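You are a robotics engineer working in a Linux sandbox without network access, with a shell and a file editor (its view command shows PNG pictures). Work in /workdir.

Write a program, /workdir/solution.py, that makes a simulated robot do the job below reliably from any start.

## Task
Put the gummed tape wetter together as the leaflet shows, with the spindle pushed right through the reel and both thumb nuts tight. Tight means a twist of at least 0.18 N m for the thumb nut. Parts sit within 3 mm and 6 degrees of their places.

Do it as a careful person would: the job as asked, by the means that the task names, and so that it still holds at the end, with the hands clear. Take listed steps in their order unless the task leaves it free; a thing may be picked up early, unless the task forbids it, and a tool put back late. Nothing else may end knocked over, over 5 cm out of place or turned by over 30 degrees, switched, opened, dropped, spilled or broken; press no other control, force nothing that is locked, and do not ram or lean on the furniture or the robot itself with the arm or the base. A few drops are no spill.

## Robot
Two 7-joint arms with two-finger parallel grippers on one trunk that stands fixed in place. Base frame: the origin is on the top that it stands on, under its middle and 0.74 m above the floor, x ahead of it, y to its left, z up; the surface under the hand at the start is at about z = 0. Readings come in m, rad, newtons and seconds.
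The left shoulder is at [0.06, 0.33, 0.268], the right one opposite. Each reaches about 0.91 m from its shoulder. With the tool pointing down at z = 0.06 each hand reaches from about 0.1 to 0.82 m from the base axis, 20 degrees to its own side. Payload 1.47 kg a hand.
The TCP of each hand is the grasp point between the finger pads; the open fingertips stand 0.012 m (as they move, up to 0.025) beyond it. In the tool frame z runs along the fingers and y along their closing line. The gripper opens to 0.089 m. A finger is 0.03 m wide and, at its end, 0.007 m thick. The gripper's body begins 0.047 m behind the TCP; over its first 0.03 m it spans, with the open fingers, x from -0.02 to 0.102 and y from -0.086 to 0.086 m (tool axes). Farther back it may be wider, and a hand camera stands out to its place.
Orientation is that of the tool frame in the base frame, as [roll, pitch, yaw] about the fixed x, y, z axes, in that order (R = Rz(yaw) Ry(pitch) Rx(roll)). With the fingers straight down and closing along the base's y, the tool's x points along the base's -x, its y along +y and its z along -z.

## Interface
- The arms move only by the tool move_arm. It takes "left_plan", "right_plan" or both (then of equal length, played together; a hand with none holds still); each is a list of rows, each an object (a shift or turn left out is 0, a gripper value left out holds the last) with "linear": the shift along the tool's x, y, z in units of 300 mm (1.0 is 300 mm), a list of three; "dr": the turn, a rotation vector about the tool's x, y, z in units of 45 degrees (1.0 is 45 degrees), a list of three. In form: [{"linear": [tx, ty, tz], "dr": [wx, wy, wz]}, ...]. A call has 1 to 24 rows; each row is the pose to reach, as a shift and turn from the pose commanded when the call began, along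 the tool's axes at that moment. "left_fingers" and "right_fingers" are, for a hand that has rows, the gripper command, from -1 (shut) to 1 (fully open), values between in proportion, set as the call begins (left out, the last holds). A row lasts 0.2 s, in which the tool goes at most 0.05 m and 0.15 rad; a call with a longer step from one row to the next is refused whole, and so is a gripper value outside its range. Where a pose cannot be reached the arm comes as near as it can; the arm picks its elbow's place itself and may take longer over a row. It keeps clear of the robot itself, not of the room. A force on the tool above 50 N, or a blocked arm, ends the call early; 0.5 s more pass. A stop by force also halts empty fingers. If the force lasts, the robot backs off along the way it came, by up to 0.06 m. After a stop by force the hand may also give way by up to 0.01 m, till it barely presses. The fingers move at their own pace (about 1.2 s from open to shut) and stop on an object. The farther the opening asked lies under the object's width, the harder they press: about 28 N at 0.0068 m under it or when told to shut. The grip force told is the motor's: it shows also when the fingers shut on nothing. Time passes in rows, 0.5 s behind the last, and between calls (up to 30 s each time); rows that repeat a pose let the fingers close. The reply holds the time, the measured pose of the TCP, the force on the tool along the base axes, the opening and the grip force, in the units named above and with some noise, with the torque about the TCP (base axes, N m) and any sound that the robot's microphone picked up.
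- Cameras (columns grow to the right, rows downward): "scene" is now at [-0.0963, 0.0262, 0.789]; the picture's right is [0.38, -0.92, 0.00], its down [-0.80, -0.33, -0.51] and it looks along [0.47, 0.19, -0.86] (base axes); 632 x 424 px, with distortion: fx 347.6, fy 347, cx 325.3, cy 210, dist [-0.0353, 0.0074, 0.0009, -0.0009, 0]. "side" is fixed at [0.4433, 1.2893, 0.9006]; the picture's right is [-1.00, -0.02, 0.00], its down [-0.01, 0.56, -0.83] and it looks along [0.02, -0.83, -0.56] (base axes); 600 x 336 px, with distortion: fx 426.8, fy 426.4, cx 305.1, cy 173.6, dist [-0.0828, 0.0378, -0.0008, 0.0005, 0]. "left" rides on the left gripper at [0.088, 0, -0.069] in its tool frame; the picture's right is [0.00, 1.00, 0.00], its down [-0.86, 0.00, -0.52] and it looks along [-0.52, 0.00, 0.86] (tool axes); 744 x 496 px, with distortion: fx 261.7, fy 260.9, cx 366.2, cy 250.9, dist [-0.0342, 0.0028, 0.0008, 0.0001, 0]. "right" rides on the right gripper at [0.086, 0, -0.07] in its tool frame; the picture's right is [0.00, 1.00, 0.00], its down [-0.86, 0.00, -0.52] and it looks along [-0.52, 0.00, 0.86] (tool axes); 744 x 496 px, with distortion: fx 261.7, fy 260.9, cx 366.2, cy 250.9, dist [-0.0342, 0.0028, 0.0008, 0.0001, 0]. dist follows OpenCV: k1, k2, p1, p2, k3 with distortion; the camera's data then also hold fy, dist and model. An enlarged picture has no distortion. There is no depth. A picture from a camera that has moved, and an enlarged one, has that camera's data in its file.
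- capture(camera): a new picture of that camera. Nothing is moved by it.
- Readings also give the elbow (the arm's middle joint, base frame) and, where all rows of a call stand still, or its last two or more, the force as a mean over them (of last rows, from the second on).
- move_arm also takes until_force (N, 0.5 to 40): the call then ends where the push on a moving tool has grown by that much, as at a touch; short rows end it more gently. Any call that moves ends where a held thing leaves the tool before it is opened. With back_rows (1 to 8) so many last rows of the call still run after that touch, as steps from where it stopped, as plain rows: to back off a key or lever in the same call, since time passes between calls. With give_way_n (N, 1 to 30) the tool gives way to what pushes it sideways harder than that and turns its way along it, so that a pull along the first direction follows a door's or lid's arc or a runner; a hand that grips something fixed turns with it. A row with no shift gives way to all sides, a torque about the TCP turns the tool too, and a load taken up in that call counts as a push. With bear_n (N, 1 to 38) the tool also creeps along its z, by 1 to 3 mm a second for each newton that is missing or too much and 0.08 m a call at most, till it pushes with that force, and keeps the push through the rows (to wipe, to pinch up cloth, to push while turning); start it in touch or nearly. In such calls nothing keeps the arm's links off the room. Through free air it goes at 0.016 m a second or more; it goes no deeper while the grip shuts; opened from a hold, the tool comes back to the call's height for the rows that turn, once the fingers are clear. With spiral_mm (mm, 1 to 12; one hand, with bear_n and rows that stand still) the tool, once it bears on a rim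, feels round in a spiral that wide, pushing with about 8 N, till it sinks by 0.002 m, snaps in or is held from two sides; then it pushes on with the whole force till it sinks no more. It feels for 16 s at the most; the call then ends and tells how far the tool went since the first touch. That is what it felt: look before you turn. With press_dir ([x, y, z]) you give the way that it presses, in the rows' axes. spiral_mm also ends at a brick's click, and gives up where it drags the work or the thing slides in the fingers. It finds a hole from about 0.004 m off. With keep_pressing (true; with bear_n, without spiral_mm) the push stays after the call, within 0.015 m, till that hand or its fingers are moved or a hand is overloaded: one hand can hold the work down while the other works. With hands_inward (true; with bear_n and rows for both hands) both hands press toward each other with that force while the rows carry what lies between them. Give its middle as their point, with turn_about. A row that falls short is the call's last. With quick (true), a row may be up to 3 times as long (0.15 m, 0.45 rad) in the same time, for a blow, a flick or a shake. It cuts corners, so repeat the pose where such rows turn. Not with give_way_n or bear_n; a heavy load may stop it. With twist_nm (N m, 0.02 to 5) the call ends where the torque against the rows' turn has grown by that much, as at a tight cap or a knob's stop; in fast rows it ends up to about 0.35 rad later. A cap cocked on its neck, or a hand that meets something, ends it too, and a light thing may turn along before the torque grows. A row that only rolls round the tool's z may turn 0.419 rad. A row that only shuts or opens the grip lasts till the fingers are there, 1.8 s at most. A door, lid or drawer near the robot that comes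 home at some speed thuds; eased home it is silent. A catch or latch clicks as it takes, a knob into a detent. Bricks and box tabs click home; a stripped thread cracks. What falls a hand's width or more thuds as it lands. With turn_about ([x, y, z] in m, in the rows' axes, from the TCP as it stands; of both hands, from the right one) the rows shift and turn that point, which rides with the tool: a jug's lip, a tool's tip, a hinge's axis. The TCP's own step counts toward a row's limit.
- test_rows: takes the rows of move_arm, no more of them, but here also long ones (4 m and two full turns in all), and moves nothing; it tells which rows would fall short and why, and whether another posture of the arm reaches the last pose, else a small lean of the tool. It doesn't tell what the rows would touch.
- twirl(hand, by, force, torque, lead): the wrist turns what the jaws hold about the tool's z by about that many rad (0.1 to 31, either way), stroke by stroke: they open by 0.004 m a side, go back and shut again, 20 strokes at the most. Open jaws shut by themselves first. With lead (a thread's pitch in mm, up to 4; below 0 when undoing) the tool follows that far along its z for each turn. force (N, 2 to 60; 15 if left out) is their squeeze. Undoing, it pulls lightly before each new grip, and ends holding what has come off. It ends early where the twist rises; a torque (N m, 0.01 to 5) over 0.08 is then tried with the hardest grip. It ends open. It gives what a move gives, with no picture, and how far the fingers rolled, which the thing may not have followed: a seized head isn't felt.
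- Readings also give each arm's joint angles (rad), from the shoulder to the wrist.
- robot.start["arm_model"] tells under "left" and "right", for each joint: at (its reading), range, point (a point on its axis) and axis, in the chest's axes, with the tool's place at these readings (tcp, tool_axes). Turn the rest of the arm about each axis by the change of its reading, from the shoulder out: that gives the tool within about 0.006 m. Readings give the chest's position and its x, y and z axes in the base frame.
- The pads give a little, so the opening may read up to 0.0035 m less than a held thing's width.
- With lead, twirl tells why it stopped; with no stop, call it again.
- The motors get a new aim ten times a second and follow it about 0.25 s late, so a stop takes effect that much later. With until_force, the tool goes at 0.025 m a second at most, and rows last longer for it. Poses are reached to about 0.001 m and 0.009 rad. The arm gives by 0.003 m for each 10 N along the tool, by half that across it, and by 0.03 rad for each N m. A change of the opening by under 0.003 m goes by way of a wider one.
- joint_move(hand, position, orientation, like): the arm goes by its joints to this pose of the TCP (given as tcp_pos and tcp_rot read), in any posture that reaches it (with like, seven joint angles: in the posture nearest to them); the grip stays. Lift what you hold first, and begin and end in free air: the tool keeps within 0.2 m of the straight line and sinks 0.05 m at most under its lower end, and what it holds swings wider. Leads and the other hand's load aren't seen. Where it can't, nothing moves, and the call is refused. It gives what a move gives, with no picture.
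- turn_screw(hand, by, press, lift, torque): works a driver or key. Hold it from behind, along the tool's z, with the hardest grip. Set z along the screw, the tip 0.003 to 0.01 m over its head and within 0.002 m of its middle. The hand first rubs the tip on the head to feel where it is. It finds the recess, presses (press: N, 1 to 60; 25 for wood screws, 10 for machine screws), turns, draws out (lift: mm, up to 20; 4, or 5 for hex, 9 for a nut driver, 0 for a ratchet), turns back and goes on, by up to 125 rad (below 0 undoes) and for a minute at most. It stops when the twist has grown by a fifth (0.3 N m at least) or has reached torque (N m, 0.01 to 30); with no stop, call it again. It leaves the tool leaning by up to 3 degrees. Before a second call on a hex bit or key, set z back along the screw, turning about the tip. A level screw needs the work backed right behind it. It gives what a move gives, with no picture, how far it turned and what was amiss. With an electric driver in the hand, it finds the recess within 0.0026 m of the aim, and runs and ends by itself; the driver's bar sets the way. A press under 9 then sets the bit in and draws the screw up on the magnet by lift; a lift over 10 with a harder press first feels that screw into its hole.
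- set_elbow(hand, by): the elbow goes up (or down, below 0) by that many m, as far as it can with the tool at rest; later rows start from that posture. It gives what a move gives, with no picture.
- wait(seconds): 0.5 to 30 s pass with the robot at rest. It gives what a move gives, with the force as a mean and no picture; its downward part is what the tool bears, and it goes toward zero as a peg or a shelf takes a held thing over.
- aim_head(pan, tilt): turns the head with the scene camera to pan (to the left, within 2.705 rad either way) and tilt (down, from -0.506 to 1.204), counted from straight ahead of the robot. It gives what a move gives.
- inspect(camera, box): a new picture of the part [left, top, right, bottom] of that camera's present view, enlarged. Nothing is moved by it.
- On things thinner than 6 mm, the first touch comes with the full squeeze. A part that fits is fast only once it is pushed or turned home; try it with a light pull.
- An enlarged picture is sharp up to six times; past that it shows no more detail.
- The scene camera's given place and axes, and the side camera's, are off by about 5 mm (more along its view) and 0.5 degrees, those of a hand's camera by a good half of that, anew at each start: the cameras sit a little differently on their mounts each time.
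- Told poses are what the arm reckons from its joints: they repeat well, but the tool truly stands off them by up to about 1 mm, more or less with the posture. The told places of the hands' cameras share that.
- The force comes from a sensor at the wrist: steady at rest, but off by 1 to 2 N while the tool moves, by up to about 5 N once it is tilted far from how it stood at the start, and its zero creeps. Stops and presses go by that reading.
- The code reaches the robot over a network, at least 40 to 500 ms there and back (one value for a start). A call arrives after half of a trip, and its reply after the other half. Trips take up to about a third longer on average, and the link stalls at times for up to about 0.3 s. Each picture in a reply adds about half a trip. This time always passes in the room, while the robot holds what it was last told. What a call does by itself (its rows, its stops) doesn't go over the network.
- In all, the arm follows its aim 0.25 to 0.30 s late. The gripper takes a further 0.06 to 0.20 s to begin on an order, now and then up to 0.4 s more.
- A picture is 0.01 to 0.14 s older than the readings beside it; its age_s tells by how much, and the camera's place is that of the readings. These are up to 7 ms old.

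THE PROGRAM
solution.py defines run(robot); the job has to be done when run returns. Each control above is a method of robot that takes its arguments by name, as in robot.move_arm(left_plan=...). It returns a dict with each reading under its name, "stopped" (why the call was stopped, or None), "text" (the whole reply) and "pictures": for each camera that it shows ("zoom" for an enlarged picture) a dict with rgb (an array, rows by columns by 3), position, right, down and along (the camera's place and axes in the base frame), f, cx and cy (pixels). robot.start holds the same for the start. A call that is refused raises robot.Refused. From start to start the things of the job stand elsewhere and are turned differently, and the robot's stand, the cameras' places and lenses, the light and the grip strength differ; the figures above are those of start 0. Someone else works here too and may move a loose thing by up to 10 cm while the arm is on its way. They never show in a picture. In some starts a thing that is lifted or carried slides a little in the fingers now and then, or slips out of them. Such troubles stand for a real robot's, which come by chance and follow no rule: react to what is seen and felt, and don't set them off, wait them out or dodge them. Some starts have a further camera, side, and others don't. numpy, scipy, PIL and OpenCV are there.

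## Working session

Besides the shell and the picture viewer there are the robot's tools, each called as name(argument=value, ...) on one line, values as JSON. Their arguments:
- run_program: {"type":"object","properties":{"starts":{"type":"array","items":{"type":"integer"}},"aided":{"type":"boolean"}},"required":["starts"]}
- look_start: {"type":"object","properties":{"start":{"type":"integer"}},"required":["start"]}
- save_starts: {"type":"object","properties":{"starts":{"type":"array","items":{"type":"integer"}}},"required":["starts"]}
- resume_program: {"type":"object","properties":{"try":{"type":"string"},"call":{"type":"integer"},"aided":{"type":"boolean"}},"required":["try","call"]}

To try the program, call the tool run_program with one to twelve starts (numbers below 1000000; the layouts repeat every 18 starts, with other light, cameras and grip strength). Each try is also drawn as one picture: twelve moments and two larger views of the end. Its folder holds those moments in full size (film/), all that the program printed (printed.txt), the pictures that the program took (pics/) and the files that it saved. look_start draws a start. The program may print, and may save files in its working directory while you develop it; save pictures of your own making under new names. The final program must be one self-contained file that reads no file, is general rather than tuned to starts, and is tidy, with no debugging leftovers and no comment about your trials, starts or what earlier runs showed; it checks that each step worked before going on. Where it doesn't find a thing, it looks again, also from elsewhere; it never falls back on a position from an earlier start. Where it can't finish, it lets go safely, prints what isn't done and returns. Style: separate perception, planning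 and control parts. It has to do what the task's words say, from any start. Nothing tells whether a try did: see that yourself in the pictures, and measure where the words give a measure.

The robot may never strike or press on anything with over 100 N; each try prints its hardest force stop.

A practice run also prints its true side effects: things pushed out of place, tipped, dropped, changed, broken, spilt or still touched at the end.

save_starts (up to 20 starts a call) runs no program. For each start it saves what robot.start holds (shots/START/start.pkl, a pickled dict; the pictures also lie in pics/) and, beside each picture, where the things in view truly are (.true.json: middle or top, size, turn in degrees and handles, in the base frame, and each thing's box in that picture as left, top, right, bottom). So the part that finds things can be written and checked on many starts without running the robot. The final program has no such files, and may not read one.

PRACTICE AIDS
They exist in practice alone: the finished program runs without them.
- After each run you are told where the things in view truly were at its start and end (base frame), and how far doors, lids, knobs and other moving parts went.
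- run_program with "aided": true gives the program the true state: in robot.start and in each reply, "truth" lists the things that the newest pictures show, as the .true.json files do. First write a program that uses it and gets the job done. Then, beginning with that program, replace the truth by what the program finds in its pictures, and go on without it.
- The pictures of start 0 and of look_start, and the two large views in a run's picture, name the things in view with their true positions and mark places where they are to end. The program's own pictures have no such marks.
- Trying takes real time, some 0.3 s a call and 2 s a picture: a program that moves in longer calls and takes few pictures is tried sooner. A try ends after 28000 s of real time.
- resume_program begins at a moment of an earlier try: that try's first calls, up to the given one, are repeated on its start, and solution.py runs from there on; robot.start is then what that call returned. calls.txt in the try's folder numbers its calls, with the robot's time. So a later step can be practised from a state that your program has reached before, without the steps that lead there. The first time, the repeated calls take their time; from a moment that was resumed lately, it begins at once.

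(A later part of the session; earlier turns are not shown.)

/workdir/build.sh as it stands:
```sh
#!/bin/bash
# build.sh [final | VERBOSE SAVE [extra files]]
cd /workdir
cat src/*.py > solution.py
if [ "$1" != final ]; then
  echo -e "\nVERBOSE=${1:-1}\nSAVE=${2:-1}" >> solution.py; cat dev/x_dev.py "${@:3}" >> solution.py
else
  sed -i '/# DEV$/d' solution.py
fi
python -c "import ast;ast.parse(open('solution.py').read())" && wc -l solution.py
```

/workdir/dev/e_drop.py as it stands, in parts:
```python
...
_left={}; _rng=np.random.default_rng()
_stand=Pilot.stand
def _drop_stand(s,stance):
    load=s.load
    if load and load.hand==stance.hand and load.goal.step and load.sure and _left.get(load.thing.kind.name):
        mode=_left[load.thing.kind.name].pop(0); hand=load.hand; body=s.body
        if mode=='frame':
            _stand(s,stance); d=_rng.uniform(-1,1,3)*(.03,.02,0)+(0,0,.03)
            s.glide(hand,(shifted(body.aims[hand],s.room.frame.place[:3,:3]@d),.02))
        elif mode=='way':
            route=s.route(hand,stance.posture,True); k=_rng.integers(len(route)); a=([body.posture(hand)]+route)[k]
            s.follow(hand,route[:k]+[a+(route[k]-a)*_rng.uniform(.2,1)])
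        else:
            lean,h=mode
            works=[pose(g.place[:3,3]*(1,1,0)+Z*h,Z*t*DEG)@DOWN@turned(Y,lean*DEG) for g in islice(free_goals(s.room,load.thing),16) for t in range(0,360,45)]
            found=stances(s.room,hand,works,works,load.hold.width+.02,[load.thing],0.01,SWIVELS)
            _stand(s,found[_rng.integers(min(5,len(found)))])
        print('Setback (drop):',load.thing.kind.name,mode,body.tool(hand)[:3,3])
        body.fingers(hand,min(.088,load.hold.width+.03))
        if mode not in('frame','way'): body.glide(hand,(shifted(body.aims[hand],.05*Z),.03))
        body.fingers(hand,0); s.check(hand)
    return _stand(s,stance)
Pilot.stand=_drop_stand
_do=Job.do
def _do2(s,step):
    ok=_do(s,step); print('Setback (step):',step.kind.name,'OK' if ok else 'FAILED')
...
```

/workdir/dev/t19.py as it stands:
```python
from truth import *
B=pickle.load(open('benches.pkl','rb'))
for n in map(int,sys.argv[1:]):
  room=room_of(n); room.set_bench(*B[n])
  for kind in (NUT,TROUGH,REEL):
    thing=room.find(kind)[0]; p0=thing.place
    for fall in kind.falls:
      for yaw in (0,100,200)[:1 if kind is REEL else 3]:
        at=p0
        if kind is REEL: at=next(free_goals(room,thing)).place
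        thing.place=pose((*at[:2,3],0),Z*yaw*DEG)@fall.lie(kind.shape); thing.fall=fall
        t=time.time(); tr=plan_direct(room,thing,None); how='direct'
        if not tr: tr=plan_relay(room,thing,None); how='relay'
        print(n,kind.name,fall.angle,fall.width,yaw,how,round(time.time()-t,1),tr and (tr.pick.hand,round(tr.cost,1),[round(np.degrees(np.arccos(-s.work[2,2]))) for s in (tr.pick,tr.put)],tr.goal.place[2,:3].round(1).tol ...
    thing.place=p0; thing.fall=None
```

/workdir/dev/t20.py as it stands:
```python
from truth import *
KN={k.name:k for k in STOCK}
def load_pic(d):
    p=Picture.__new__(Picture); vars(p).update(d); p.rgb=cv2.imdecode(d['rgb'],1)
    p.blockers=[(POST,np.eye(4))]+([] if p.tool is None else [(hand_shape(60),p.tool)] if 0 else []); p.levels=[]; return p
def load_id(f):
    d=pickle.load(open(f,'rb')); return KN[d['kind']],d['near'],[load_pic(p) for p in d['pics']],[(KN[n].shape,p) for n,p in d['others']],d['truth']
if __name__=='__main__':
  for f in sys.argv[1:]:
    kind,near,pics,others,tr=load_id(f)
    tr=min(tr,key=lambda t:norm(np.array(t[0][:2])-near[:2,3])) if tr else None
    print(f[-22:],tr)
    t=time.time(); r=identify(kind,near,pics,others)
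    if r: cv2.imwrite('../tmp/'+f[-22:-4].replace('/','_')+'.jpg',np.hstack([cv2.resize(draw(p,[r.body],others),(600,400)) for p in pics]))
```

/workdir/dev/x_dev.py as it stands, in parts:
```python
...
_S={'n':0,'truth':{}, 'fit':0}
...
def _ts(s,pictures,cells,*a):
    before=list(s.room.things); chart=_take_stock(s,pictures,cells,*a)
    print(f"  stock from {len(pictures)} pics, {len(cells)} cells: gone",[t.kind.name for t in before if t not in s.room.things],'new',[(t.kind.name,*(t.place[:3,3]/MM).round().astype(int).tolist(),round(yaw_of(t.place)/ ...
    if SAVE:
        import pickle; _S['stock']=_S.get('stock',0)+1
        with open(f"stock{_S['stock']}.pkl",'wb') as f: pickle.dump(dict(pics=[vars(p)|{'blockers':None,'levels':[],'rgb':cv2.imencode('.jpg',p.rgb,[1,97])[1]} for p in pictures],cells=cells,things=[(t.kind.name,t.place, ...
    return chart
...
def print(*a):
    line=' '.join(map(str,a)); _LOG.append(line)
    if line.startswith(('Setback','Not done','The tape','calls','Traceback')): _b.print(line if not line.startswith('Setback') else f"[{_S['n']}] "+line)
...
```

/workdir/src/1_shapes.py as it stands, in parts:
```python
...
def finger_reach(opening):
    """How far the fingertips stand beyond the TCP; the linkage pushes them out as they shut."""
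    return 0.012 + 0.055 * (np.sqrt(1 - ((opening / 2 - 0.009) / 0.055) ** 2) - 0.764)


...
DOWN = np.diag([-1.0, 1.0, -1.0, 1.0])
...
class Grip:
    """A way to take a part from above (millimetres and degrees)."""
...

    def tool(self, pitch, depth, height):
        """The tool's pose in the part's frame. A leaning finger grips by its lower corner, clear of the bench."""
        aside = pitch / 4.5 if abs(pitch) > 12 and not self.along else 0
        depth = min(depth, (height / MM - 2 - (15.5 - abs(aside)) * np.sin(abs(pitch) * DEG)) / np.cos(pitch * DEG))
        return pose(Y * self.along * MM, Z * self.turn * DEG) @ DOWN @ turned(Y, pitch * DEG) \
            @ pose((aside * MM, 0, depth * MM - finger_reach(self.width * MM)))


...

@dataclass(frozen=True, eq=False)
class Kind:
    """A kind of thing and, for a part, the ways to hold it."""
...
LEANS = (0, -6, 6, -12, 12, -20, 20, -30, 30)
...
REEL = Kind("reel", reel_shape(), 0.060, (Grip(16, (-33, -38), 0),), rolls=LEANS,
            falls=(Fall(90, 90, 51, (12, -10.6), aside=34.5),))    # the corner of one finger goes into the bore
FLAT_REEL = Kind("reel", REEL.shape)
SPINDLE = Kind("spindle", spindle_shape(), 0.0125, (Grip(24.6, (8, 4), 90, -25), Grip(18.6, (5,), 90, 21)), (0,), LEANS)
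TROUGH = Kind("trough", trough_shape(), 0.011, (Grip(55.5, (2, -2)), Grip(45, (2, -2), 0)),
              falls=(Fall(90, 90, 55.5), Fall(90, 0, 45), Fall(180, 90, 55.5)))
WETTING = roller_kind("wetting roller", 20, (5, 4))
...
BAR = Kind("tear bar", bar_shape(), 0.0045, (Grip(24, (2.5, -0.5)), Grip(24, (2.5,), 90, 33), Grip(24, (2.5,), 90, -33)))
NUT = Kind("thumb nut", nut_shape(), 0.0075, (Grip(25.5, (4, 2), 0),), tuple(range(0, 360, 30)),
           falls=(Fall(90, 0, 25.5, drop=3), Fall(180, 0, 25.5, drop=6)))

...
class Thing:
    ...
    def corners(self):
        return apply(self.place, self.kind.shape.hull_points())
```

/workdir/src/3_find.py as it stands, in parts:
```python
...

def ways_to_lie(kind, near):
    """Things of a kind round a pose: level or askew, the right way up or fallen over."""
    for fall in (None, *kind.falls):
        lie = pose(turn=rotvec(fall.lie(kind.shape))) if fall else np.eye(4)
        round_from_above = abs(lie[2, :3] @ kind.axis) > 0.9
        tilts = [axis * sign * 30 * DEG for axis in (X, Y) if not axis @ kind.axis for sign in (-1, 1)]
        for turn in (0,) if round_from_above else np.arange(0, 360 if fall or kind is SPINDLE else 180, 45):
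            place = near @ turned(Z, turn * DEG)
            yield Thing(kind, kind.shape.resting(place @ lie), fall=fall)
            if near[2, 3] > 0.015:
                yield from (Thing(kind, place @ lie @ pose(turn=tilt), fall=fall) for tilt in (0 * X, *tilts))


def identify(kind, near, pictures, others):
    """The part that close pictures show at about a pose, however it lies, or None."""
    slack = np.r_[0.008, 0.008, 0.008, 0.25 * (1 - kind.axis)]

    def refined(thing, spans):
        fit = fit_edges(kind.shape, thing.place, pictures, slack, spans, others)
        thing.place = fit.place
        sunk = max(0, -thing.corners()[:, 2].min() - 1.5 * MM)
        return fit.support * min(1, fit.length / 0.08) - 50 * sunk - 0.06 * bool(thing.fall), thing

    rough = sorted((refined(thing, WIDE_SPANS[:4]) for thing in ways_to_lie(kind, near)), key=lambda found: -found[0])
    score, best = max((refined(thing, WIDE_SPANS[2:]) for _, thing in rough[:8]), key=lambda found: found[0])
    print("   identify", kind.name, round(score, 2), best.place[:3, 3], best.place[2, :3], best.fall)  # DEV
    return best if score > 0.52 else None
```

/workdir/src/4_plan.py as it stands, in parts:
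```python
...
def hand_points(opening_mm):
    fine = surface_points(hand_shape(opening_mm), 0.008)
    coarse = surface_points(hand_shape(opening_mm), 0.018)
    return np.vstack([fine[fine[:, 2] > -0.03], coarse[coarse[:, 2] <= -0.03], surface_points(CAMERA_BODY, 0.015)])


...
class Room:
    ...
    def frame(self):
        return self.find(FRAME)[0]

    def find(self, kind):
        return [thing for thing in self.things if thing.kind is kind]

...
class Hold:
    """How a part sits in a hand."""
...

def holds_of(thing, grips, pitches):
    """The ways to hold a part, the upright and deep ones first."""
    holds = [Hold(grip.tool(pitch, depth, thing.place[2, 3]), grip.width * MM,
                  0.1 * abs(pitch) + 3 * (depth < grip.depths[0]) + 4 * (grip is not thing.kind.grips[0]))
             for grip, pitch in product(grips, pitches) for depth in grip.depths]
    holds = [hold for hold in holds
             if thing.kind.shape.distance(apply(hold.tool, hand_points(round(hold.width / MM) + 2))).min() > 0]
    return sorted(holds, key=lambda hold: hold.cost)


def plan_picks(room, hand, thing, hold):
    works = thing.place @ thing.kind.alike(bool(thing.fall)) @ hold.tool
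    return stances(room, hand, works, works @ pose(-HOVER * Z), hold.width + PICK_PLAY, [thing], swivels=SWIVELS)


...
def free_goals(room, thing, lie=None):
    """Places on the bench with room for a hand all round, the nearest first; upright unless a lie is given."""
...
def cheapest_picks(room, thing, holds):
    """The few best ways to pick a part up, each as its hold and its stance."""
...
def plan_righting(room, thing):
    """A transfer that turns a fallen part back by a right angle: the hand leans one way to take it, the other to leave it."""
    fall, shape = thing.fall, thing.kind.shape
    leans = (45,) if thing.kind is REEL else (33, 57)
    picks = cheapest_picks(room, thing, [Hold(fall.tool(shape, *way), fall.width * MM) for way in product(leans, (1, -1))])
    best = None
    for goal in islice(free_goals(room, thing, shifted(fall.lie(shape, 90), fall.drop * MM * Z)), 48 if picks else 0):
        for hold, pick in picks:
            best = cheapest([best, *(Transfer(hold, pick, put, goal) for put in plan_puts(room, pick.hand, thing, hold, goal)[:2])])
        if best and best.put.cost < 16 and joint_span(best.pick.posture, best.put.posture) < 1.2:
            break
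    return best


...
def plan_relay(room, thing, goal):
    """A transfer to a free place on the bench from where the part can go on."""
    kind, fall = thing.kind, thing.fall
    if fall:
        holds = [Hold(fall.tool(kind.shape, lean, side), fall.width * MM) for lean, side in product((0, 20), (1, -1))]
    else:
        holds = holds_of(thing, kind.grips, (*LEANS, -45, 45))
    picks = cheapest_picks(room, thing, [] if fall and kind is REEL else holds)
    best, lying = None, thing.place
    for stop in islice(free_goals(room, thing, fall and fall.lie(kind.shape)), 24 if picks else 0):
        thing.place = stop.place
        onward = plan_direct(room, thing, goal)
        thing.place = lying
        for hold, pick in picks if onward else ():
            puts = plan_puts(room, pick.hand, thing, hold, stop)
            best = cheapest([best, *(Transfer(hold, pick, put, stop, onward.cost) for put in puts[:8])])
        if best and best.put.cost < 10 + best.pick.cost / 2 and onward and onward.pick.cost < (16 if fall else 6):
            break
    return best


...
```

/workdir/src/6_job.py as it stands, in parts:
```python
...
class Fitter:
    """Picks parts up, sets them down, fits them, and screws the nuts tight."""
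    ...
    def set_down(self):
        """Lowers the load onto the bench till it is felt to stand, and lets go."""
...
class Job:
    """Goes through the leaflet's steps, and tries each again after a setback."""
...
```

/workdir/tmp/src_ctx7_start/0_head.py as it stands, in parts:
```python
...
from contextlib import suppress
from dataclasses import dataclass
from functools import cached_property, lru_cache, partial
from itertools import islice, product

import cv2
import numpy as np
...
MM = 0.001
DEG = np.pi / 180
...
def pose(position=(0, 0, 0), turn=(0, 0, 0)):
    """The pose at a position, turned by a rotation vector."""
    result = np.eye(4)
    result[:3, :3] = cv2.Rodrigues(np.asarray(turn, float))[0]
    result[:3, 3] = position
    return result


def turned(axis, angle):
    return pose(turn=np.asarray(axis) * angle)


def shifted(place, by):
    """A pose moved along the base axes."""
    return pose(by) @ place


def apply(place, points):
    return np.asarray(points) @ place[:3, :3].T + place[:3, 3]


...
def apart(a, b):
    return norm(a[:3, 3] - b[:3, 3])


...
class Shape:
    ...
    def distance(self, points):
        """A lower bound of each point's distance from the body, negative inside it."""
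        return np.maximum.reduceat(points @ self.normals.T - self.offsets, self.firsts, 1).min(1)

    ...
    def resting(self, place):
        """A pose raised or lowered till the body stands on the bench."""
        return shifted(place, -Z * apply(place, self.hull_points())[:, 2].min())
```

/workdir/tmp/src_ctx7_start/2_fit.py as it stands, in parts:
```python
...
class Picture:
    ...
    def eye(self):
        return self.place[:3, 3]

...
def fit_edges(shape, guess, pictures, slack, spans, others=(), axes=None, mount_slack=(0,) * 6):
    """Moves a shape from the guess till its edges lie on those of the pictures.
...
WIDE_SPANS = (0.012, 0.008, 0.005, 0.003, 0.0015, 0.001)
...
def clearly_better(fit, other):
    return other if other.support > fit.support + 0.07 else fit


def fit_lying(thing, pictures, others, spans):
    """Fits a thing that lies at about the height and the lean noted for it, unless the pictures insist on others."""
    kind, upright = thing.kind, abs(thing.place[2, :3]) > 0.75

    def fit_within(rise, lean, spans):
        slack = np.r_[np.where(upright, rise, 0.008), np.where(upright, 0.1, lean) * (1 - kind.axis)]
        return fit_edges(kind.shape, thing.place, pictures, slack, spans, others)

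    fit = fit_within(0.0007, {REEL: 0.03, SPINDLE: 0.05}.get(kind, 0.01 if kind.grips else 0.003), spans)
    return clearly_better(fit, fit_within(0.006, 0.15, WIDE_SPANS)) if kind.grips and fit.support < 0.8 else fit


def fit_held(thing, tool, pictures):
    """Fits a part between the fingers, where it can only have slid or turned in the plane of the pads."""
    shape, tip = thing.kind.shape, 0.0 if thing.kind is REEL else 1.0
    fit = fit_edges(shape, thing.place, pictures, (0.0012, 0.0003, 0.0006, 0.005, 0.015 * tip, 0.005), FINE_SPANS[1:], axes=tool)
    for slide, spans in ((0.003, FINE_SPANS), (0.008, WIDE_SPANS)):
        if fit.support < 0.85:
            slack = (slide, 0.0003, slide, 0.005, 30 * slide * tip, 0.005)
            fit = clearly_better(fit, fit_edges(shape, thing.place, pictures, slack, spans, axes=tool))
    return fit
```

View /workdir/tmp/m.jpg

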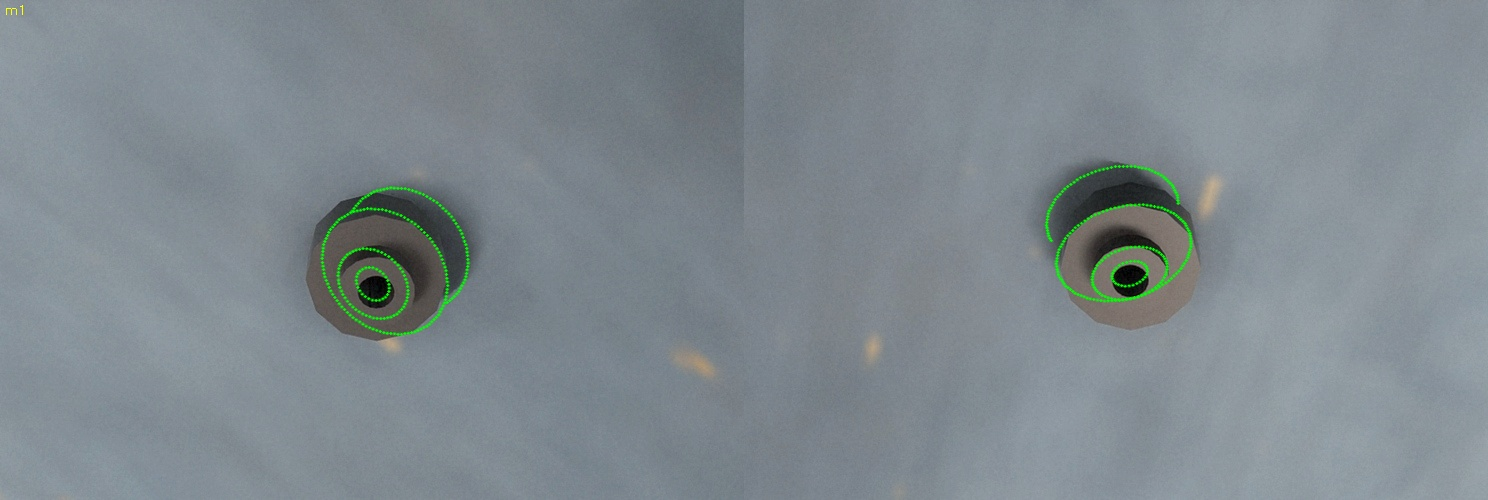

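```bash
cd /workdir; python - <<'EOF'
p='src/1_shapes.py'; s=open(p).read()
a=s.index('    def tool(self, pitch, depth, height):'); b=s.index('@dataclass(frozen=True, eq=False)\nclass Kind')
s=s[:a]+'''    def tool(self, pitch, depth, aside, height):
        """The tool's pose in the part's frame. A leaning finger grips by its lower corner, clear of the bench."""
        aside += pitch / 4.5 if abs(pitch) > 12 and not self.along else 0
        lowest_corner = 15.5 * np.sin(abs(pitch) * DEG) - aside * np.sin(pitch * DEG)
        depth = min(depth, (height / MM - 2 - lowest_corner) / np.cos(pitch * DEG))
        return pose(Y * self.along * MM, Z * self.turn * DEG) @ DOWN @ turned(Y, pitch * DEG) \\
            @ pose((aside * MM, 0, depth * MM - finger_reach(self.width * MM)))


@dataclass(frozen=True)
class Fall:
    """A way to lie after a fall, and how to turn the part back by a right angle (millimetres and degrees)."""
    angle: float                 # by which it is tipped about the closing line of its first grip
    grips: tuple                 # for taking it as it lies
    tips: tuple = (-3, -3)       # where the fingertips should come to turn it: over its origin before, and after
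    drop: float = 0              # how far it may then be left over the bench
    along: float = 0             # where along the closing line it is held

    @property
    def line(self):
        return turned(Z, self.grips[0].turn * DEG)[:3, 1]

    def tipped(self, less=0):
        return turned(self.line, (self.angle - less) * DEG)

    def tool(self, shape, lean, side):
        """The tool's pose in the part's frame, with the fingers' corners clear of the bench before and after."""
        (*up, height), (*next_up, next_height) = (shape.resting(self.tipped(less))[2] for less in (0, 90))
        sine, cosine = np.sin(lean * DEG), np.cos(lean * DEG)
        least = 1.4 + 15.5 * sine - height / MM, 1.4 + 15.5 * cosine - next_height / MM - self.drop
        tips = np.maximum(self.tips, least) @ (up, next_up) + self.along * self.line
        forward = -np.dot((cosine, sine), (up, next_up))
        tool = pose(tips * MM - forward * finger_reach(self.grips[0].width * MM))
        tool[:3, :3] = np.column_stack([np.cross(side * self.line, forward), side * self.line, forward])
        return tool


'''+s[b:]
s=s.replace("Fall(90, 90, 51, (12, -10.6), aside=34.5)","Fall(90, (Grip(51, ()),), (12, -10.6), along=34.5)")
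s=s.replace("falls=(Fall(90, 90, 55.5), Fall(90, 0, 45), Fall(180, 90, 55.5)))",
 "falls=(Fall(90, (Grip(55.5, (2, -8)),)), Fall(90, (Grip(45, (2, -8), 0),)),\n                     Fall(180, (Grip(55.5, (2, -3)), Grip(45, (2, -3), 0)))))")
s=s.replace("falls=(Fall(90, 0, 25.5, drop=3), Fall(180, 0, 25.5, drop=6)))",
 "falls=(Fall(90, (Grip(25.5, (4,), 0), Grip(15, (4, -1.5))), drop=3), Fall(180, (Grip(25.5, (4, 1), 0),), drop=6)))")
open(p,'w').write(s)

p='src/2_fit.py'; s=open(p).read()
a=s.index('def fit_lying'); b=s.index('def fit_held')
s=s[:a]+'''def fit_resting(thing, pictures, others, spans):
    """Fits a thing that lies at about the height and the lean noted for it."""
    kind, upright = thing.kind, abs(thing.place[2, :3]) > 0.75
    lean = {REEL: 0.03, SPINDLE: 0.05}.get(kind, 0.01 if kind.grips else 0.003)
    slack = np.r_[np.where(upright, 0.0007, 0.008), np.where(upright, 0.1, lean) * (1 - kind.axis)]
    return fit_edges(kind.shape, thing.place, pictures, slack, spans, others)


def fit_askew(thing, pictures, others, spans):
    """Fits a part that may lie higher, lower or more aslant than noted."""
    slack = np.r_[0.007, 0.007, 0.007, 0.15 * (1 - thing.kind.axis)]
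    return fit_edges(thing.kind.shape, thing.place, pictures, slack, spans, others)


def fit_lying(thing, pictures, others, spans):
    fit = fit_resting(thing, pictures, others, spans)
    if thing.kind.grips and fit.support < 0.8:
        return clearly_better(fit, fit_askew(thing, pictures, others, WIDE_SPANS))
    return fit


'''+s[b:]
open(p,'w').write(s)

p='src/3_find.py'; s=open(p).read()
a=s.index('def ways_to_lie')
s=s[:a]+'''def ways_to_lie(kind, near):
    """Things of a kind at a pose, turned about the upright: the right way up, and fallen over."""
    for fall in (None, *kind.falls):
        lie = fall.tipped() if fall else np.eye(4)
        round_from_above = abs(lie[2, :3] @ kind.axis) > 0.9
        for turn in (0,) if round_from_above else range(0, 360 if fall or kind is SPINDLE else 180, 30):
            yield Thing(kind, near @ turned(Z, turn * DEG) @ lie, fall=fall)


def identify(kind, near, pictures, others):
    """The part that close pictures show at about a pose, resting on the bench or lodged on something, or None."""
    def fitted(thing, method, spans):
        fit = method(thing, pictures, others, spans)
        thing = replace(thing, place=fit.place)
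        height = thing.corners()[:, 2].min()
        amiss = abs(height) if method is fit_resting else -height
        return fit.support * min(1, fit.length / 0.08) - 60 * max(0, amiss - 1.5 * MM), thing

    def best_of(things, method):
        rough = sorted((fitted(thing, method, WIDE_SPANS[:4]) for thing in things), key=itemgetter(0), reverse=True)
        return max((fitted(thing, method, WIDE_SPANS[1:]) for _, thing in rough[:8]), key=itemgetter(0))

    ways = list(ways_to_lie(kind, near))
    score, best = best_of([replace(way, place=kind.shape.resting(way.place)) for way in ways], fit_resting)
    if score < 0.72:
        tilts = [0 * X, *(axis * sign * 30 * DEG for axis in (X, Y) if not axis @ kind.axis for sign in (-1, 1))]
        merit, lodged = best_of([replace(way, place=way.place @ pose(turn=tilt)) for way in ways for tilt in tilts], fit_askew)
        score, best = (merit, lodged) if merit > max(score + 0.08, 0.55) else (score, best)
    print("   identify", kind.name, round(score, 2), best.place[:3, 3], best.place[2, :3], best.fall and best.fall.angle)  # DEV
    return best if score > 0.5 else None
'''
open(p,'w').write(s)

p='src/0_head.py'; s=open(p).read()
s=s.replace("from dataclasses import dataclass\n","from dataclasses import dataclass, replace\n").replace("from itertools import islice, product\n","from itertools import islice, product\nfrom operator import itemgetter\n")
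open(p,'w').write(s)

p='src/4_plan.py'; s=open(p).read()
a=s.index('def holds_of'); b=s.index('def plan_picks')
s=s[:a]+'''def holds_of(thing, grips, pitches, asides=(0,)):
    """The ways to hold a part as it lies, the upright and deep ones first."""
    level = inv(thing.fall.tipped()) if thing.fall else np.eye(4)
    holds = [Hold(level @ grip.tool(pitch, depth, aside, thing.place[2, 3]), grip.width * MM,
                  0.1 * abs(pitch) + 0.5 * abs(aside) + 3 * (depth < grip.depths[0]) + 4 * (grip is not grips[0]))
             for grip, pitch, aside in product(grips, pitches, asides) for depth in grip.depths]
    holds = [hold for hold in holds
             if thing.kind.shape.distance(apply(hold.tool, hand_points(round(hold.width / MM) + 2))).min() > 0]
    return sorted(holds, key=lambda hold: hold.cost)


'''+s[b:]
s=s.replace("[Hold(fall.tool(shape, *way), fall.width * MM) for way in product(leans, (1, -1))])","holds)")
s=s.replace("    picks = cheapest_picks(room, thing, holds)\n    best = None\n    for goal","    holds = [Hold(fall.tool(shape, lean, side), fall.grips[0].width * MM) for lean, side in product(leans, (1, -1))]\n    picks = cheapest_picks(room, thing, holds)\n    best, lie = None, shifted(shape.resting(fall.tipped(90)), fall.drop * MM * Z)\n    for goal")
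s=s.replace("free_goals(room, thing, shifted(fall.lie(shape, 90), fall.drop * MM * Z))","free_goals(room, thing, lie)")
a=s.index("    if fall:\n        holds = [Hold(fall.tool"); b=s.index("    best, lying = None, thing.place")
s=s[:a]+"    picks = cheapest_picks(room, thing, holds_of(thing, (fall or kind).grips, (*LEANS, -45, 45), (0, -7, 7)))\n"+s[b:]
s=s.replace("fall and fall.lie(kind.shape)","fall and kind.shape.resting(fall.tipped())")
open(p,'w').write(s)
EOF
sed -i 's/@fall.lie(kind.shape)/@kind.shape.resting(fall.tipped())/; s/fall.width/fall.grips[0].width/' dev/t19.py
cd dev; OMP_NUM_THREADS=1 python t20.py ../runs/027_start0/id0[1-7].pkl ../runs/027_start5/id0[1-7].pkl
```

```text
ns/027_start0/id01.pkl ([0.492, 0.361, 0.011], -180.0, 0)
   identify trough 0.87 [0.493 0.361 0.012] [ 0.007  0.005 -1.   ] 180
ns/027_start0/id02.pkl ([0.249, 0.314, 0.008], -43.0, 0)
   identify thumb nut 0.0 [0.196 0.571 0.008] [0. 0. 1.] None
ns/027_start0/id03.pkl ([0.402, 0.083, 0.013], -90.0, 90)
   identify thumb nut 0.33 [0.632 0.349 0.013] [-1.    -0.     0.002] 90
ns/027_start0/id04.pkl ([0.402, 0.083, 0.013], -90.0, 90)
   identify thumb nut 0.94 [0.402 0.082 0.013] [-0.949  0.316  0.001] 90
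ns/027_start0/id05.pkl ([0.297, 0.335, 0.008], -89.0, 180)
   identify thumb nut 0.82 [0.298 0.335 0.008] [ 0.001  0.003 -1.   ] 180
ns/027_start0/id06.pkl ([0.525, 0.491, 0.008], -167.0, 0)
   identify thumb nut 0.78 [0.526 0.491 0.008] [-0.003 -0.002  1.   ] None
ns/027_start0/id07.pkl ([0.402, 0.083, 0.013], -90.0, 90)
   identify thumb nut 0.95 [0.403 0.081 0.012] [-1.  0. -0.] 90
ns/027_start5/id01.pkl ([0.487, -0.432, 0.011], 158.0, 0)
   identify trough 0.8 [ 0.487 -0.431  0.012] [0.008 0.009 1.   ] None
ns/027_start5/id02.pkl ([0.271, -0.176, 0.005], 176.0, 0)
   identify tear bar 0.66 [ 0.27  -0.176  0.005] [-0.006  0.007  1.   ] None
ns/027_start5/id03.pkl ([0.271, -0.176, 0.005], 176.0, 0)
   identify tear bar 0.79 [ 0.27  -0.176  0.004] [ 0.004 -0.002  1.   ] None
ns/027_start5/id04.pkl ([0.271, -0.176, 0.005], 176.0, 0)
   identify tear bar 0.85 [ 0.271 -0.176  0.005] [0.014 0.001 1.   ] None
ns/027_start5/id05.pkl ([0.485, -0.667, 0.008], -60.0, 180)
   identify thumb nut 0.84 [ 0.485 -0.666  0.009] [-0.032 -0.012 -0.999] 180
ns/027_start5/id06.pkl ([0.46, -0.691, 0.008], -60.0, 180)
   identify thumb nut 0.76 [ 0.46  -0.69   0.009] [-0.003 -0.    -1.   ] 180
ns/027_start5/id07.pkl ([0.46, -0.691, 0.008], -60.0, 180)
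   identify thumb nut 0.83 [ 0.46  -0.69   0.008] [-0.002  0.002 -1.   ] 180
```

```bash
cd /workdir; python - <<'EOF'
p='src/3_find.py'; s=open(p).read()
a=s.index('def identify')
s=s[:a]+'''def identify(kind, near, pictures, others):
    """The part that close pictures show at about a pose, resting on the bench or lodged on something, or None."""
    def fitted(thing, method, spans):
        """How much edge speaks for the fitted thing rather than against it, its merit, and the thing."""
        fit = method(thing, pictures, others, spans)
        thing = replace(thing, place=fit.place)
        height = thing.corners()[:, 2].min()
        amiss = abs(height) if method is fit_resting else -height
        merit = fit.support * min(1, fit.length / 0.08) - 60 * max(0, amiss - 1.5 * MM)
        return (merit - 0.45) * max(fit.length, 0.08), merit, thing

    def best_of(things, method):
        rough = sorted((fitted(thing, method, WIDE_SPANS[:4]) for thing in things), key=itemgetter(1), reverse=True)
        return max((fitted(thing, method, WIDE_SPANS[1:]) for *_, thing in rough[:8]), key=itemgetter(0))[1:]

    ways = list(ways_to_lie(kind, near))
    merit, best = best_of([replace(way, place=kind.shape.resting(way.place)) for way in ways], fit_resting)
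    if merit < 0.72:
        tilts = [0 * X, *(axis * sign * 30 * DEG for axis in (X, Y) if not axis @ kind.axis for sign in (-1, 1))]
        lodged = best_of([replace(way, place=way.place @ pose(turn=tilt)) for way in ways for tilt in tilts], fit_askew)
        merit, best = lodged if lodged[0] > max(merit + 0.08, 0.55) else (merit, best)
    print("   identify", kind.name, round(merit, 2), best.place[:3, 3], best.place[2, :3], best.fall and best.fall.angle)  # DEV
    return best if merit > 0.5 else None
'''
open(p,'w').write(s)
EOF
cd dev; OMP_NUM_THREADS=1 python t20.py ../runs/027_start0/id0[156].pkl ../runs/027_start5/id0[126].pkl; cd ..
cat > tmp/cfg.py <<'EOF'
DROPS={'trough':[(85,.1)],'thumb nut':[(70,.08),(70,.08)],'reel':[(30,.19)]}
STEPS=tuple(s for s in STEPS if s.kind in (REEL,TROUGH,BAR,NUT))[:-1]
EOF
./build.sh 1 1 dev/e_drop.py tmp/cfg.py
```

```text
ns/027_start0/id01.pkl ([0.492, 0.361, 0.011], -180.0, 0)
   identify trough 0.85 [0.493 0.361 0.012] [ 0.01  -0.007  1.   ] None
ns/027_start0/id05.pkl ([0.297, 0.335, 0.008], -89.0, 180)
   identify thumb nut 0.82 [0.298 0.335 0.008] [ 0.001  0.003 -1.   ] 180
ns/027_start0/id06.pkl ([0.525, 0.491, 0.008], -167.0, 0)
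   identify thumb nut 0.78 [0.526 0.491 0.008] [-0.003 -0.002  1.   ] None
ns/027_start5/id01.pkl ([0.487, -0.432, 0.011], 158.0, 0)
   identify trough 0.8 [ 0.487 -0.431  0.012] [0.008 0.009 1.   ] None
ns/027_start5/id02.pkl ([0.271, -0.176, 0.005], 176.0, 0)
   identify tear bar 0.66 [ 0.27  -0.176  0.005] [ 0.002 -0.007  1.   ] None
ns/027_start5/id06.pkl ([0.46, -0.691, 0.008], -60.0, 180)
   identify thumb nut 0.76 [ 0.46  -0.69   0.009] [-0.003 -0.    -1.   ] 180
2374 solution.py
```

run_program(starts=[3,5], aided=true)

```text
start 3: the program ran to its end; ended at 211 s after 110 calls; force stops 0; side effects: wetter trough is still touched; picture: runs/028_start3/film.png
truly, at the start (base frame, m): tape wetter frame middle [0.317, -0.174, 0.048], turned -48.0 degrees; gummed tape reel middle [0.147, 0.115, 0.068], turned -33.0 degrees; reel spindle middle [0.061, -0.085, 0.013], turned -74.0 degrees; water trough middle [0.38, -0.057, 0.011], turned 32.0 degrees; wetting roller middle [0.685, -0.602, 0.02], turned -142.0 degrees; guide roller middle [0.559, -0.421, 0.031], turned -70.0 degrees; pressure roller middle [0.746, -0.425, 0.012], turned 98.0 degrees; guide roller middle [0.599, -0.529, 0.031], turned -70.0 degrees; tear bar middle [0.197, -0.211, 0.005], turned 30.0 degrees; thumb nut middle [0.334, -0.372, 0.008], turned 78.0 degrees; thumb nut middle [0.326, -0.448, 0.008], turned 30.0 degrees; roller rack middle [0.567, -0.441, 0.018], turned -70.0 degrees; leaflet middle [0.556, 0.023, 0.133], turned -47.0 degrees; reel holder middle [0.169, 0.101, 0.02], turned -33.0 degrees
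truly, at the end (base frame, m): tape wetter frame middle [0.317, -0.174, 0.048], turned -48.0 degrees; gummed tape reel middle [0.242, -0.092, 0.072], turned 132.0 degrees; reel spindle middle [0.061, -0.085, 0.013], turned -74.0 degrees; water trough middle [0.378, -0.056, 0.103], turned 31.0 degrees; wetting roller middle [0.685, -0.602, 0.02], turned -142.0 degrees; guide roller middle [0.559, -0.421, 0.031], turned -70.0 degrees; pressure roller middle [0.746, -0.425, 0.012], turned 98.0 degrees; guide roller middle [0.599, -0.529, 0.031], turned -70.0 degrees; tear bar middle [0.197, -0.211, 0.005], turned 30.0 degrees; thumb nut middle [0.334, -0.372, 0.008], turned 78.0 degrees; thumb nut middle [0.326, -0.448, 0.008], turned 30.0 degrees; leaflet middle [0.556, 0.023, 0.133], turned -47.0 degrees; roller rack middle [0.567, -0.441, 0.018], turned -70.0 degrees; reel holder middle [0.169, 0.101, 0.02], turned -33.0 degrees
[59] Setback (drop): reel (30, 0.19) [0.308 0.03  0.19 ]
[64] Setback: the reel has slipped out of the fingers.
[99] Setback (step): reel OK
Traceback (most recent call last):
  File "solution.py", line 2332, in run
    try: _run(_Spy(robot))
         ~~~~^^^^^^^^^^^^^
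  File "solution.py", line 2237, in run
    Job(robot).run()
    ~~~~~~~~~~~~~~^^
  File "solution.py", line 2226, in run
    if not self.do(step):
           ~~~~~~~^^^^^^
  File "solution.py", line 2365, in _do2
    ok=_do(s,step); print('Setback (step):',step.kind.name,'OK' if ok else 'FAILED')
  File "solution.py", line 2201, in do
    if self.advance(step):
       ~~~~~~~~~~~~^^^^^^
  File "solution.py", line 2195, in advance
    return self.fitter.fit(step) if load.sure and load.goal.step else self.fitter.set_down()
           ~~~~~~~~~~~~~~~^^^^^^
  File "solution.py", line 2090, in fit
    pilot.stand(stance)
    ~~~~~~~~~~~^^^^^^^^
  File "solution.py", line 2356, in _drop_stand
    _stand(s,found[_rng.integers(min(5,len(found)))])
                   ~~~~~~~~~~~~~^^^^^^^^^^^^^^^^^^^
  File "numpy/random/_generator.pyx", line 677, in numpy.random._generator.Generator.integers
  File "numpy/random/_bounded_integers.pyx", line 1334, in numpy.random._bounded_integers._rand_int64
ValueError: high <= 0

calls 110 cpu 49

start 5: the program ran to its end; ended at 946 s after 516 calls; force stops 0; side effects: wetter nut on the floor; picture: runs/028_start5/film.png
truly, at the start (base frame, m): tape wetter frame middle [0.457, -0.15, 0.048], turned -38.0 degrees; gummed tape reel middle [0.135, 0.068, 0.068], turned -53.0 degrees; reel spindle middle [0.255, 0.008, 0.017], turned 126.0 degrees; water trough middle [0.357, -0.339, 0.011], turned -161.0 degrees; wetting roller middle [0.753, -0.294, 0.02], turned -70.0 degrees; guide roller middle [0.62, -0.412, 0.031], turned -37.0 degrees; pressure roller middle [0.769, -0.528, 0.012], turned -65.0 degrees; guide roller middle [0.711, -0.482, 0.031], turned -37.0 degrees; tear bar middle [0.232, -0.306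, 0.005], turned 177.0 degrees; thumb nut middle [0.428, -0.305, 0.008], turned 173.0 degrees; thumb nut middle [0.374, -0.416, 0.008], turned -173.0 degrees; roller rack middle [0.637, -0.425, 0.018], turned -37.0 degrees; leaflet middle [0.605, 0.012, 0.133], turned -49.0 degrees; reel holder middle [0.151, 0.047, 0.02], turned -53.0 degrees
truly, at the end (base frame, m): tape wetter frame middle [0.457, -0.15, 0.048], turned -38.0 degrees; gummed tape reel middle [0.371, -0.081, 0.072], turned -38.0 degrees; reel spindle middle [0.255, 0.008, 0.017], turned 126.0 degrees; water trough middle [0.489, -0.174, 0.023], turned 142.0 degrees; wetting roller middle [0.753, -0.294, 0.02], turned -70.0 degrees; guide roller middle [0.62, -0.412, 0.031], turned -37.0 degrees; pressure roller middle [0.769, -0.528, 0.012], turned -65.0 degrees; guide roller middle [0.711, -0.482, 0.031], turned -37.0 degrees; tear bar middle [0.574, -0.239, 0.054], turned -38.0 degrees; thumb nut middle [0.419, -1.35, -0.727], turned -77.0 degrees; thumb nut middle [0.554, -0.264, 0.066], turned -112.0 degrees; roller rack middle [0.637, -0.425, 0.018], turned -37.0 degrees; reel holder middle [0.151, 0.047, 0.02], turned -53.0 degrees; leaflet middle [0.605, 0.012, 0.133], turned -49.0 degrees
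[58] Setback (drop): reel (30, 0.19) [0.327 0.17  0.19 ]
[63] Setback: the reel has slipped out of the fingers.
[96] Setback (step): reel OK
[103] Setback: the trough is not where it was.
[125] Setback (drop): trough (85, 0.1) [ 0.483 -0.479  0.1  ]
[130] Setback: the trough has slipped out of the fingers.
[159] Setback: the trough has to be found again.
[190] Setback: the trough has to be found again.
[228] Setback (step): trough OK
[265] Setback (step): tear bar OK
[277] Setback (drop): thumb nut (70, 0.08) [ 0.565 -0.612  0.08 ]
[282] Setback: the thumb nut has slipped out of the fingers.
[309] Setback (drop): thumb nut (70, 0.08) [ 0.522 -0.652  0.08 ]
[314] Setback: the thumb nut has slipped out of the fingers.
[515] Setback (step): thumb nut OK
The tape wetter is together, and both thumb nuts are tight.
calls 516 cpu 194
```

```bash
cd /workdir; for r in 028_start3 028_start5; do echo == $r; grep -E "^(Setback|==|   identify|   suspect|  identify|  stock)" runs/$r/log.txt | tail -n +3 | sed -e 's/cells: gone//' | cut -c1-150 | head -70; done; grep -B6 "trough is not where" runs/028_start5/log.txt | cut -c1-150
```

```text
== 028_start3
== reel left 9.8 
Setback (drop): reel (30, 0.19) [0.308 0.03  0.19 ]
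Setback: the reel has slipped out of the fingers.
  stock from 4 pics, 173  [] new [] missing ['reel']
   suspect reel 1.0 [0.33  0.052 0.061]
   identify reel 0.83 [0.33  0.052 0.06 ] [0. 0. 1.] None
  identify1 reel 2 pics cpu 1 truth [([0.33, 0.052, 0.06], 45.0, 29)]
== reel left 8.8 
Setback (step): reel OK
== trough left 20.6 
== 028_start5
== reel left 10.2 
Setback (drop): reel (30, 0.19) [0.327 0.17  0.19 ]
Setback: the reel has slipped out of the fingers.
  stock from 4 pics, 165  [] new [] missing ['reel']
   suspect reel 1.0 [0.328 0.137 0.061]
   identify reel 0.91 [0.327 0.138 0.06 ] [ 0.    -0.001  1.   ] None
  identify1 reel 2 pics cpu 1 truth [([0.328, 0.137, 0.06], -91.0, 25)]
== reel left 9.3 
Setback (step): reel OK
== trough right 20.6 
Setback: the trough is not where it was.
  stock from 4 pics, 166  [] new [] missing ['trough']
   suspect trough 1.0 [ 0.438 -0.379  0.011]
   identify trough 0.71 [ 0.439 -0.38   0.012] [0.001 0.008 1.   ] None
  identify2 trough 2 pics cpu 15 truth [([0.438, -0.38, 0.011], -164.0, 0)]
== trough right 22.0 
Setback (drop): trough (85, 0.1) [ 0.483 -0.479  0.1  ]
Setback: the trough has slipped out of the fingers.
  stock from 5 pics, 164  [] new [] missing ['trough']
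   suspect trough 0.86 [ 0.489 -0.498  0.008]
   identify trough 0.74 [ 0.489 -0.498  0.011] [-0.001  0.022 -1.   ] 180
  identify3 trough 2 pics cpu 2 truth [([0.489, -0.499, 0.011], -31.0, 180)]
== trough right 22.3 relay
Setback: the trough has to be found again.
  stock from 5 pics, 173  [] new [] missing ['trough']
   suspect trough 0.74 [ 0.503 -0.503  0.02 ]
   identify trough 0.83 [ 0.503 -0.501  0.023] [ 0.002 -1.     0.   ] 90
  identify4 trough 2 pics cpu 2 truth [([0.504, -0.502, 0.023], 180.0, 90)]
== trough right 31.4 relay
Setback: the trough has to be found again.
  stock from 5 pics, 173  [] new [] missing ['trough']
   suspect trough 1.0 [ 0.504 -0.501  0.012]
   identify trough 0.82 [ 0.503 -0.501  0.012] [-0.001 -0.009  1.   ] None
  identify5 trough 2 pics cpu 3 truth [([0.504, -0.502, 0.011], -180.0, 0)]
== trough right 20.3 
Setback (step): trough OK
== tear bar left 20.1 relay
== tear bar right 14.5 
Setback (step): tear bar OK
== thumb nut right 12.9 
Setback (drop): thumb nut (70, 0.08) [ 0.565 -0.612  0.08 ]
Setback: the thumb nut has slipped out of the fingers.
  stock from 5 pics, 166  [] new [] missing ['thumb nut']
   suspect thumb nut 1.0 [ 0.528 -0.64   0.007]
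   identify thumb nut 0.63 [ 0.527 -0.641  0.008] [ 0.004 -0.     1.   ] None
  identify6 thumb nut 2 pics cpu 3 truth [([0.527, -0.641, 0.008], 3.0, 0), ([0.374, -0.416, 0.008], -173.0, 0)]
== thumb nut right 12.8 
Setback (drop): thumb nut (70, 0.08) [ 0.522 -0.652  0.08 ]
Setback: the thumb nut has slipped out of the fingers.
  stock from 5 pics, 149  [] new [] missing ['thumb nut']
   suspect thumb nut 0.37 [ 0.72  -0.657  0.116]
   identify thumb nut 0.0 [ 0.72  -0.657  0.008] [0. 0. 1.] None
  identify7 thumb nut 2 pics cpu 3 truth [([0.419, -1.35, -0.727], -77.0, 90), ([0.374, -0.416, 0.008], -173.0, 0)]
   suspect thumb nut 0.36 [ 0.759 -0.663  0.092]
   identify thumb nut 0.0 [ 0.759 -0.663  0.013] [-1.  0.  0.] 90
  identify8 thumb nut 2 pics cpu 3 truth [([0.419, -1.35, -0.727], -77.0, 90), ([0.374, -0.416, 0.008], -173.0, 0)]
   suspect thumb nut 0.32 [ 0.462 -0.849  0.092]
   identify thumb nut 0.1 [ 0.471 -0.854  0.013] [-1.    -0.    -0.001] 90
  identify9 thumb nut 2 pics cpu 3 truth [([0.419, -1.35, -0.727], -77.0, 90), ([0.374, -0.416, 0.008], -173.0, 0)]
  stock from 12 pics, 1053  [] new [] missing ['thumb nut']
   suspect thumb nut 0.66 [ 0.496 -0.863  0.08 ]
   identify thumb nut 0.2 [ 0.493 -0.872  0.012] [-1.    -0.     0.003] 90
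  identify10 thumb nut 2 pics cpu 3 truth [([0.419, -1.35, -0.727], -77.0, 90), ([0.374, -0.416, 0.008], -173.0, 0)]
   suspect thumb nut 0.5 [-0.011  0.322  0.104]
   identify thumb nut 0.0 [-0.011  0.322  0.008] [0. 0. 1.] None
  identify11 thumb nut 1 pics cpu 1 truth [([0.419, -1.35, -0.727], -77.0, 90), ([0.374, -0.416, 0.008], -173.0, 0)]
   suspect thumb nut 0.48 [ 0.787 -0.14   0.116]
   identify thumb nut 0.32 [ 0.796 -0.124  0.012] [-1.  0.  0.] 90
  identify12 thumb nut 2 pics cpu 3 truth [([0.419, -1.35, -0.727], -77.0, 90), ([0.374, -0.416, 0.008], -173.0, 0)]
  stock from 12 pics, 1053  [] new [] missing ['thumb nut']
  [99] t=188.4 joint_move right n=0 p=[0.3573, -0.3396, 0.1211] w=0.0701 F=[-0.4, 0.5, 0.1] 
  [100] fit13 trough sup 0.91 len 0.426 at [ 0.357 -0.338  0.012] d [-0.3  0.3  0.1] [-0.   0.2  0.4]
  [101] t=189.9 move_arm right n=3 p=[0.3569, -0.3384, 0.0659] w=0.0701 F=[-0.6, 0.4, 0.1] 
  [102] fit14 trough sup 0.11 len 0.426 at [ 0.356 -0.337  0.012] d [-0.3  0.7 -0. ] [-0.  0. -1.]
  [102] fit15 trough sup 0.19 len 0.344 at [ 0.345 -0.346  0.018] d [-13.4  -3.9   6.6] [ 5.8 -1.2 -1.8]
  [103] t=191.8 move_arm right n=4 p=[0.3568, -0.3392, 0.1256] w=0.0701 F=[-0.4, 0.0, 0.0] 
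Setback: the trough is not where it was.
```

```bash
cd /workdir; python - <<'EOF'
p='dev/e_drop.py'; s=open(p).read()
s=s.replace("            lean,h=mode\n","            lean,h,*ax=mode; ax=X if ax else Y\n").replace("turned(Y,lean*DEG)","turned(ax,lean*DEG)")
s=s.replace("            _stand(s,found[_rng.integers(min(5,len(found)))])\n","            if found: _stand(s,found[_rng.integers(min(5,len(found)))])\n")
s=s.replace("_do=Job.do\n","""_fit=Fitter.fit
def _fit2(s,step):
    if step.kind.name in NOFIT and not _left.get(step.kind.name):
        s.set_down(); return True
    return _fit(s,step)
Fitter.fit=_fit2
NOFIT=()
Job.TRIES=30
_do=Job.do
""")
open(p,'w').write(s)
EOF
cat > tmp/cfg.py <<'EOF'
DROPS={'thumb nut':[(70,.07),(60,.1),(70,.08)],'reel':[(30,.17,'x')]}
NOFIT=('thumb nut',)
STEPS=(STEPS[0],STEPS[-1])
_ch=Job.choose
def _choose(s,step):
    nuts=s.room.find(NUT)
    if step.kind is NUT and len(nuts)==2:
        _S.setdefault('keep',nuts[1]); keep=min(nuts,key=lambda t:apart(t.place,_S['keep'].place)); keep.step=STEPS[0]
    return _ch(s,step)
Job.choose=_choose
_run4=run
def run(robot):
    _S.pop('keep',None); _run4(robot)
EOF
./build.sh 1 1 dev/e_drop.py tmp/cfg.py
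```

```text
2393 solution.py
```

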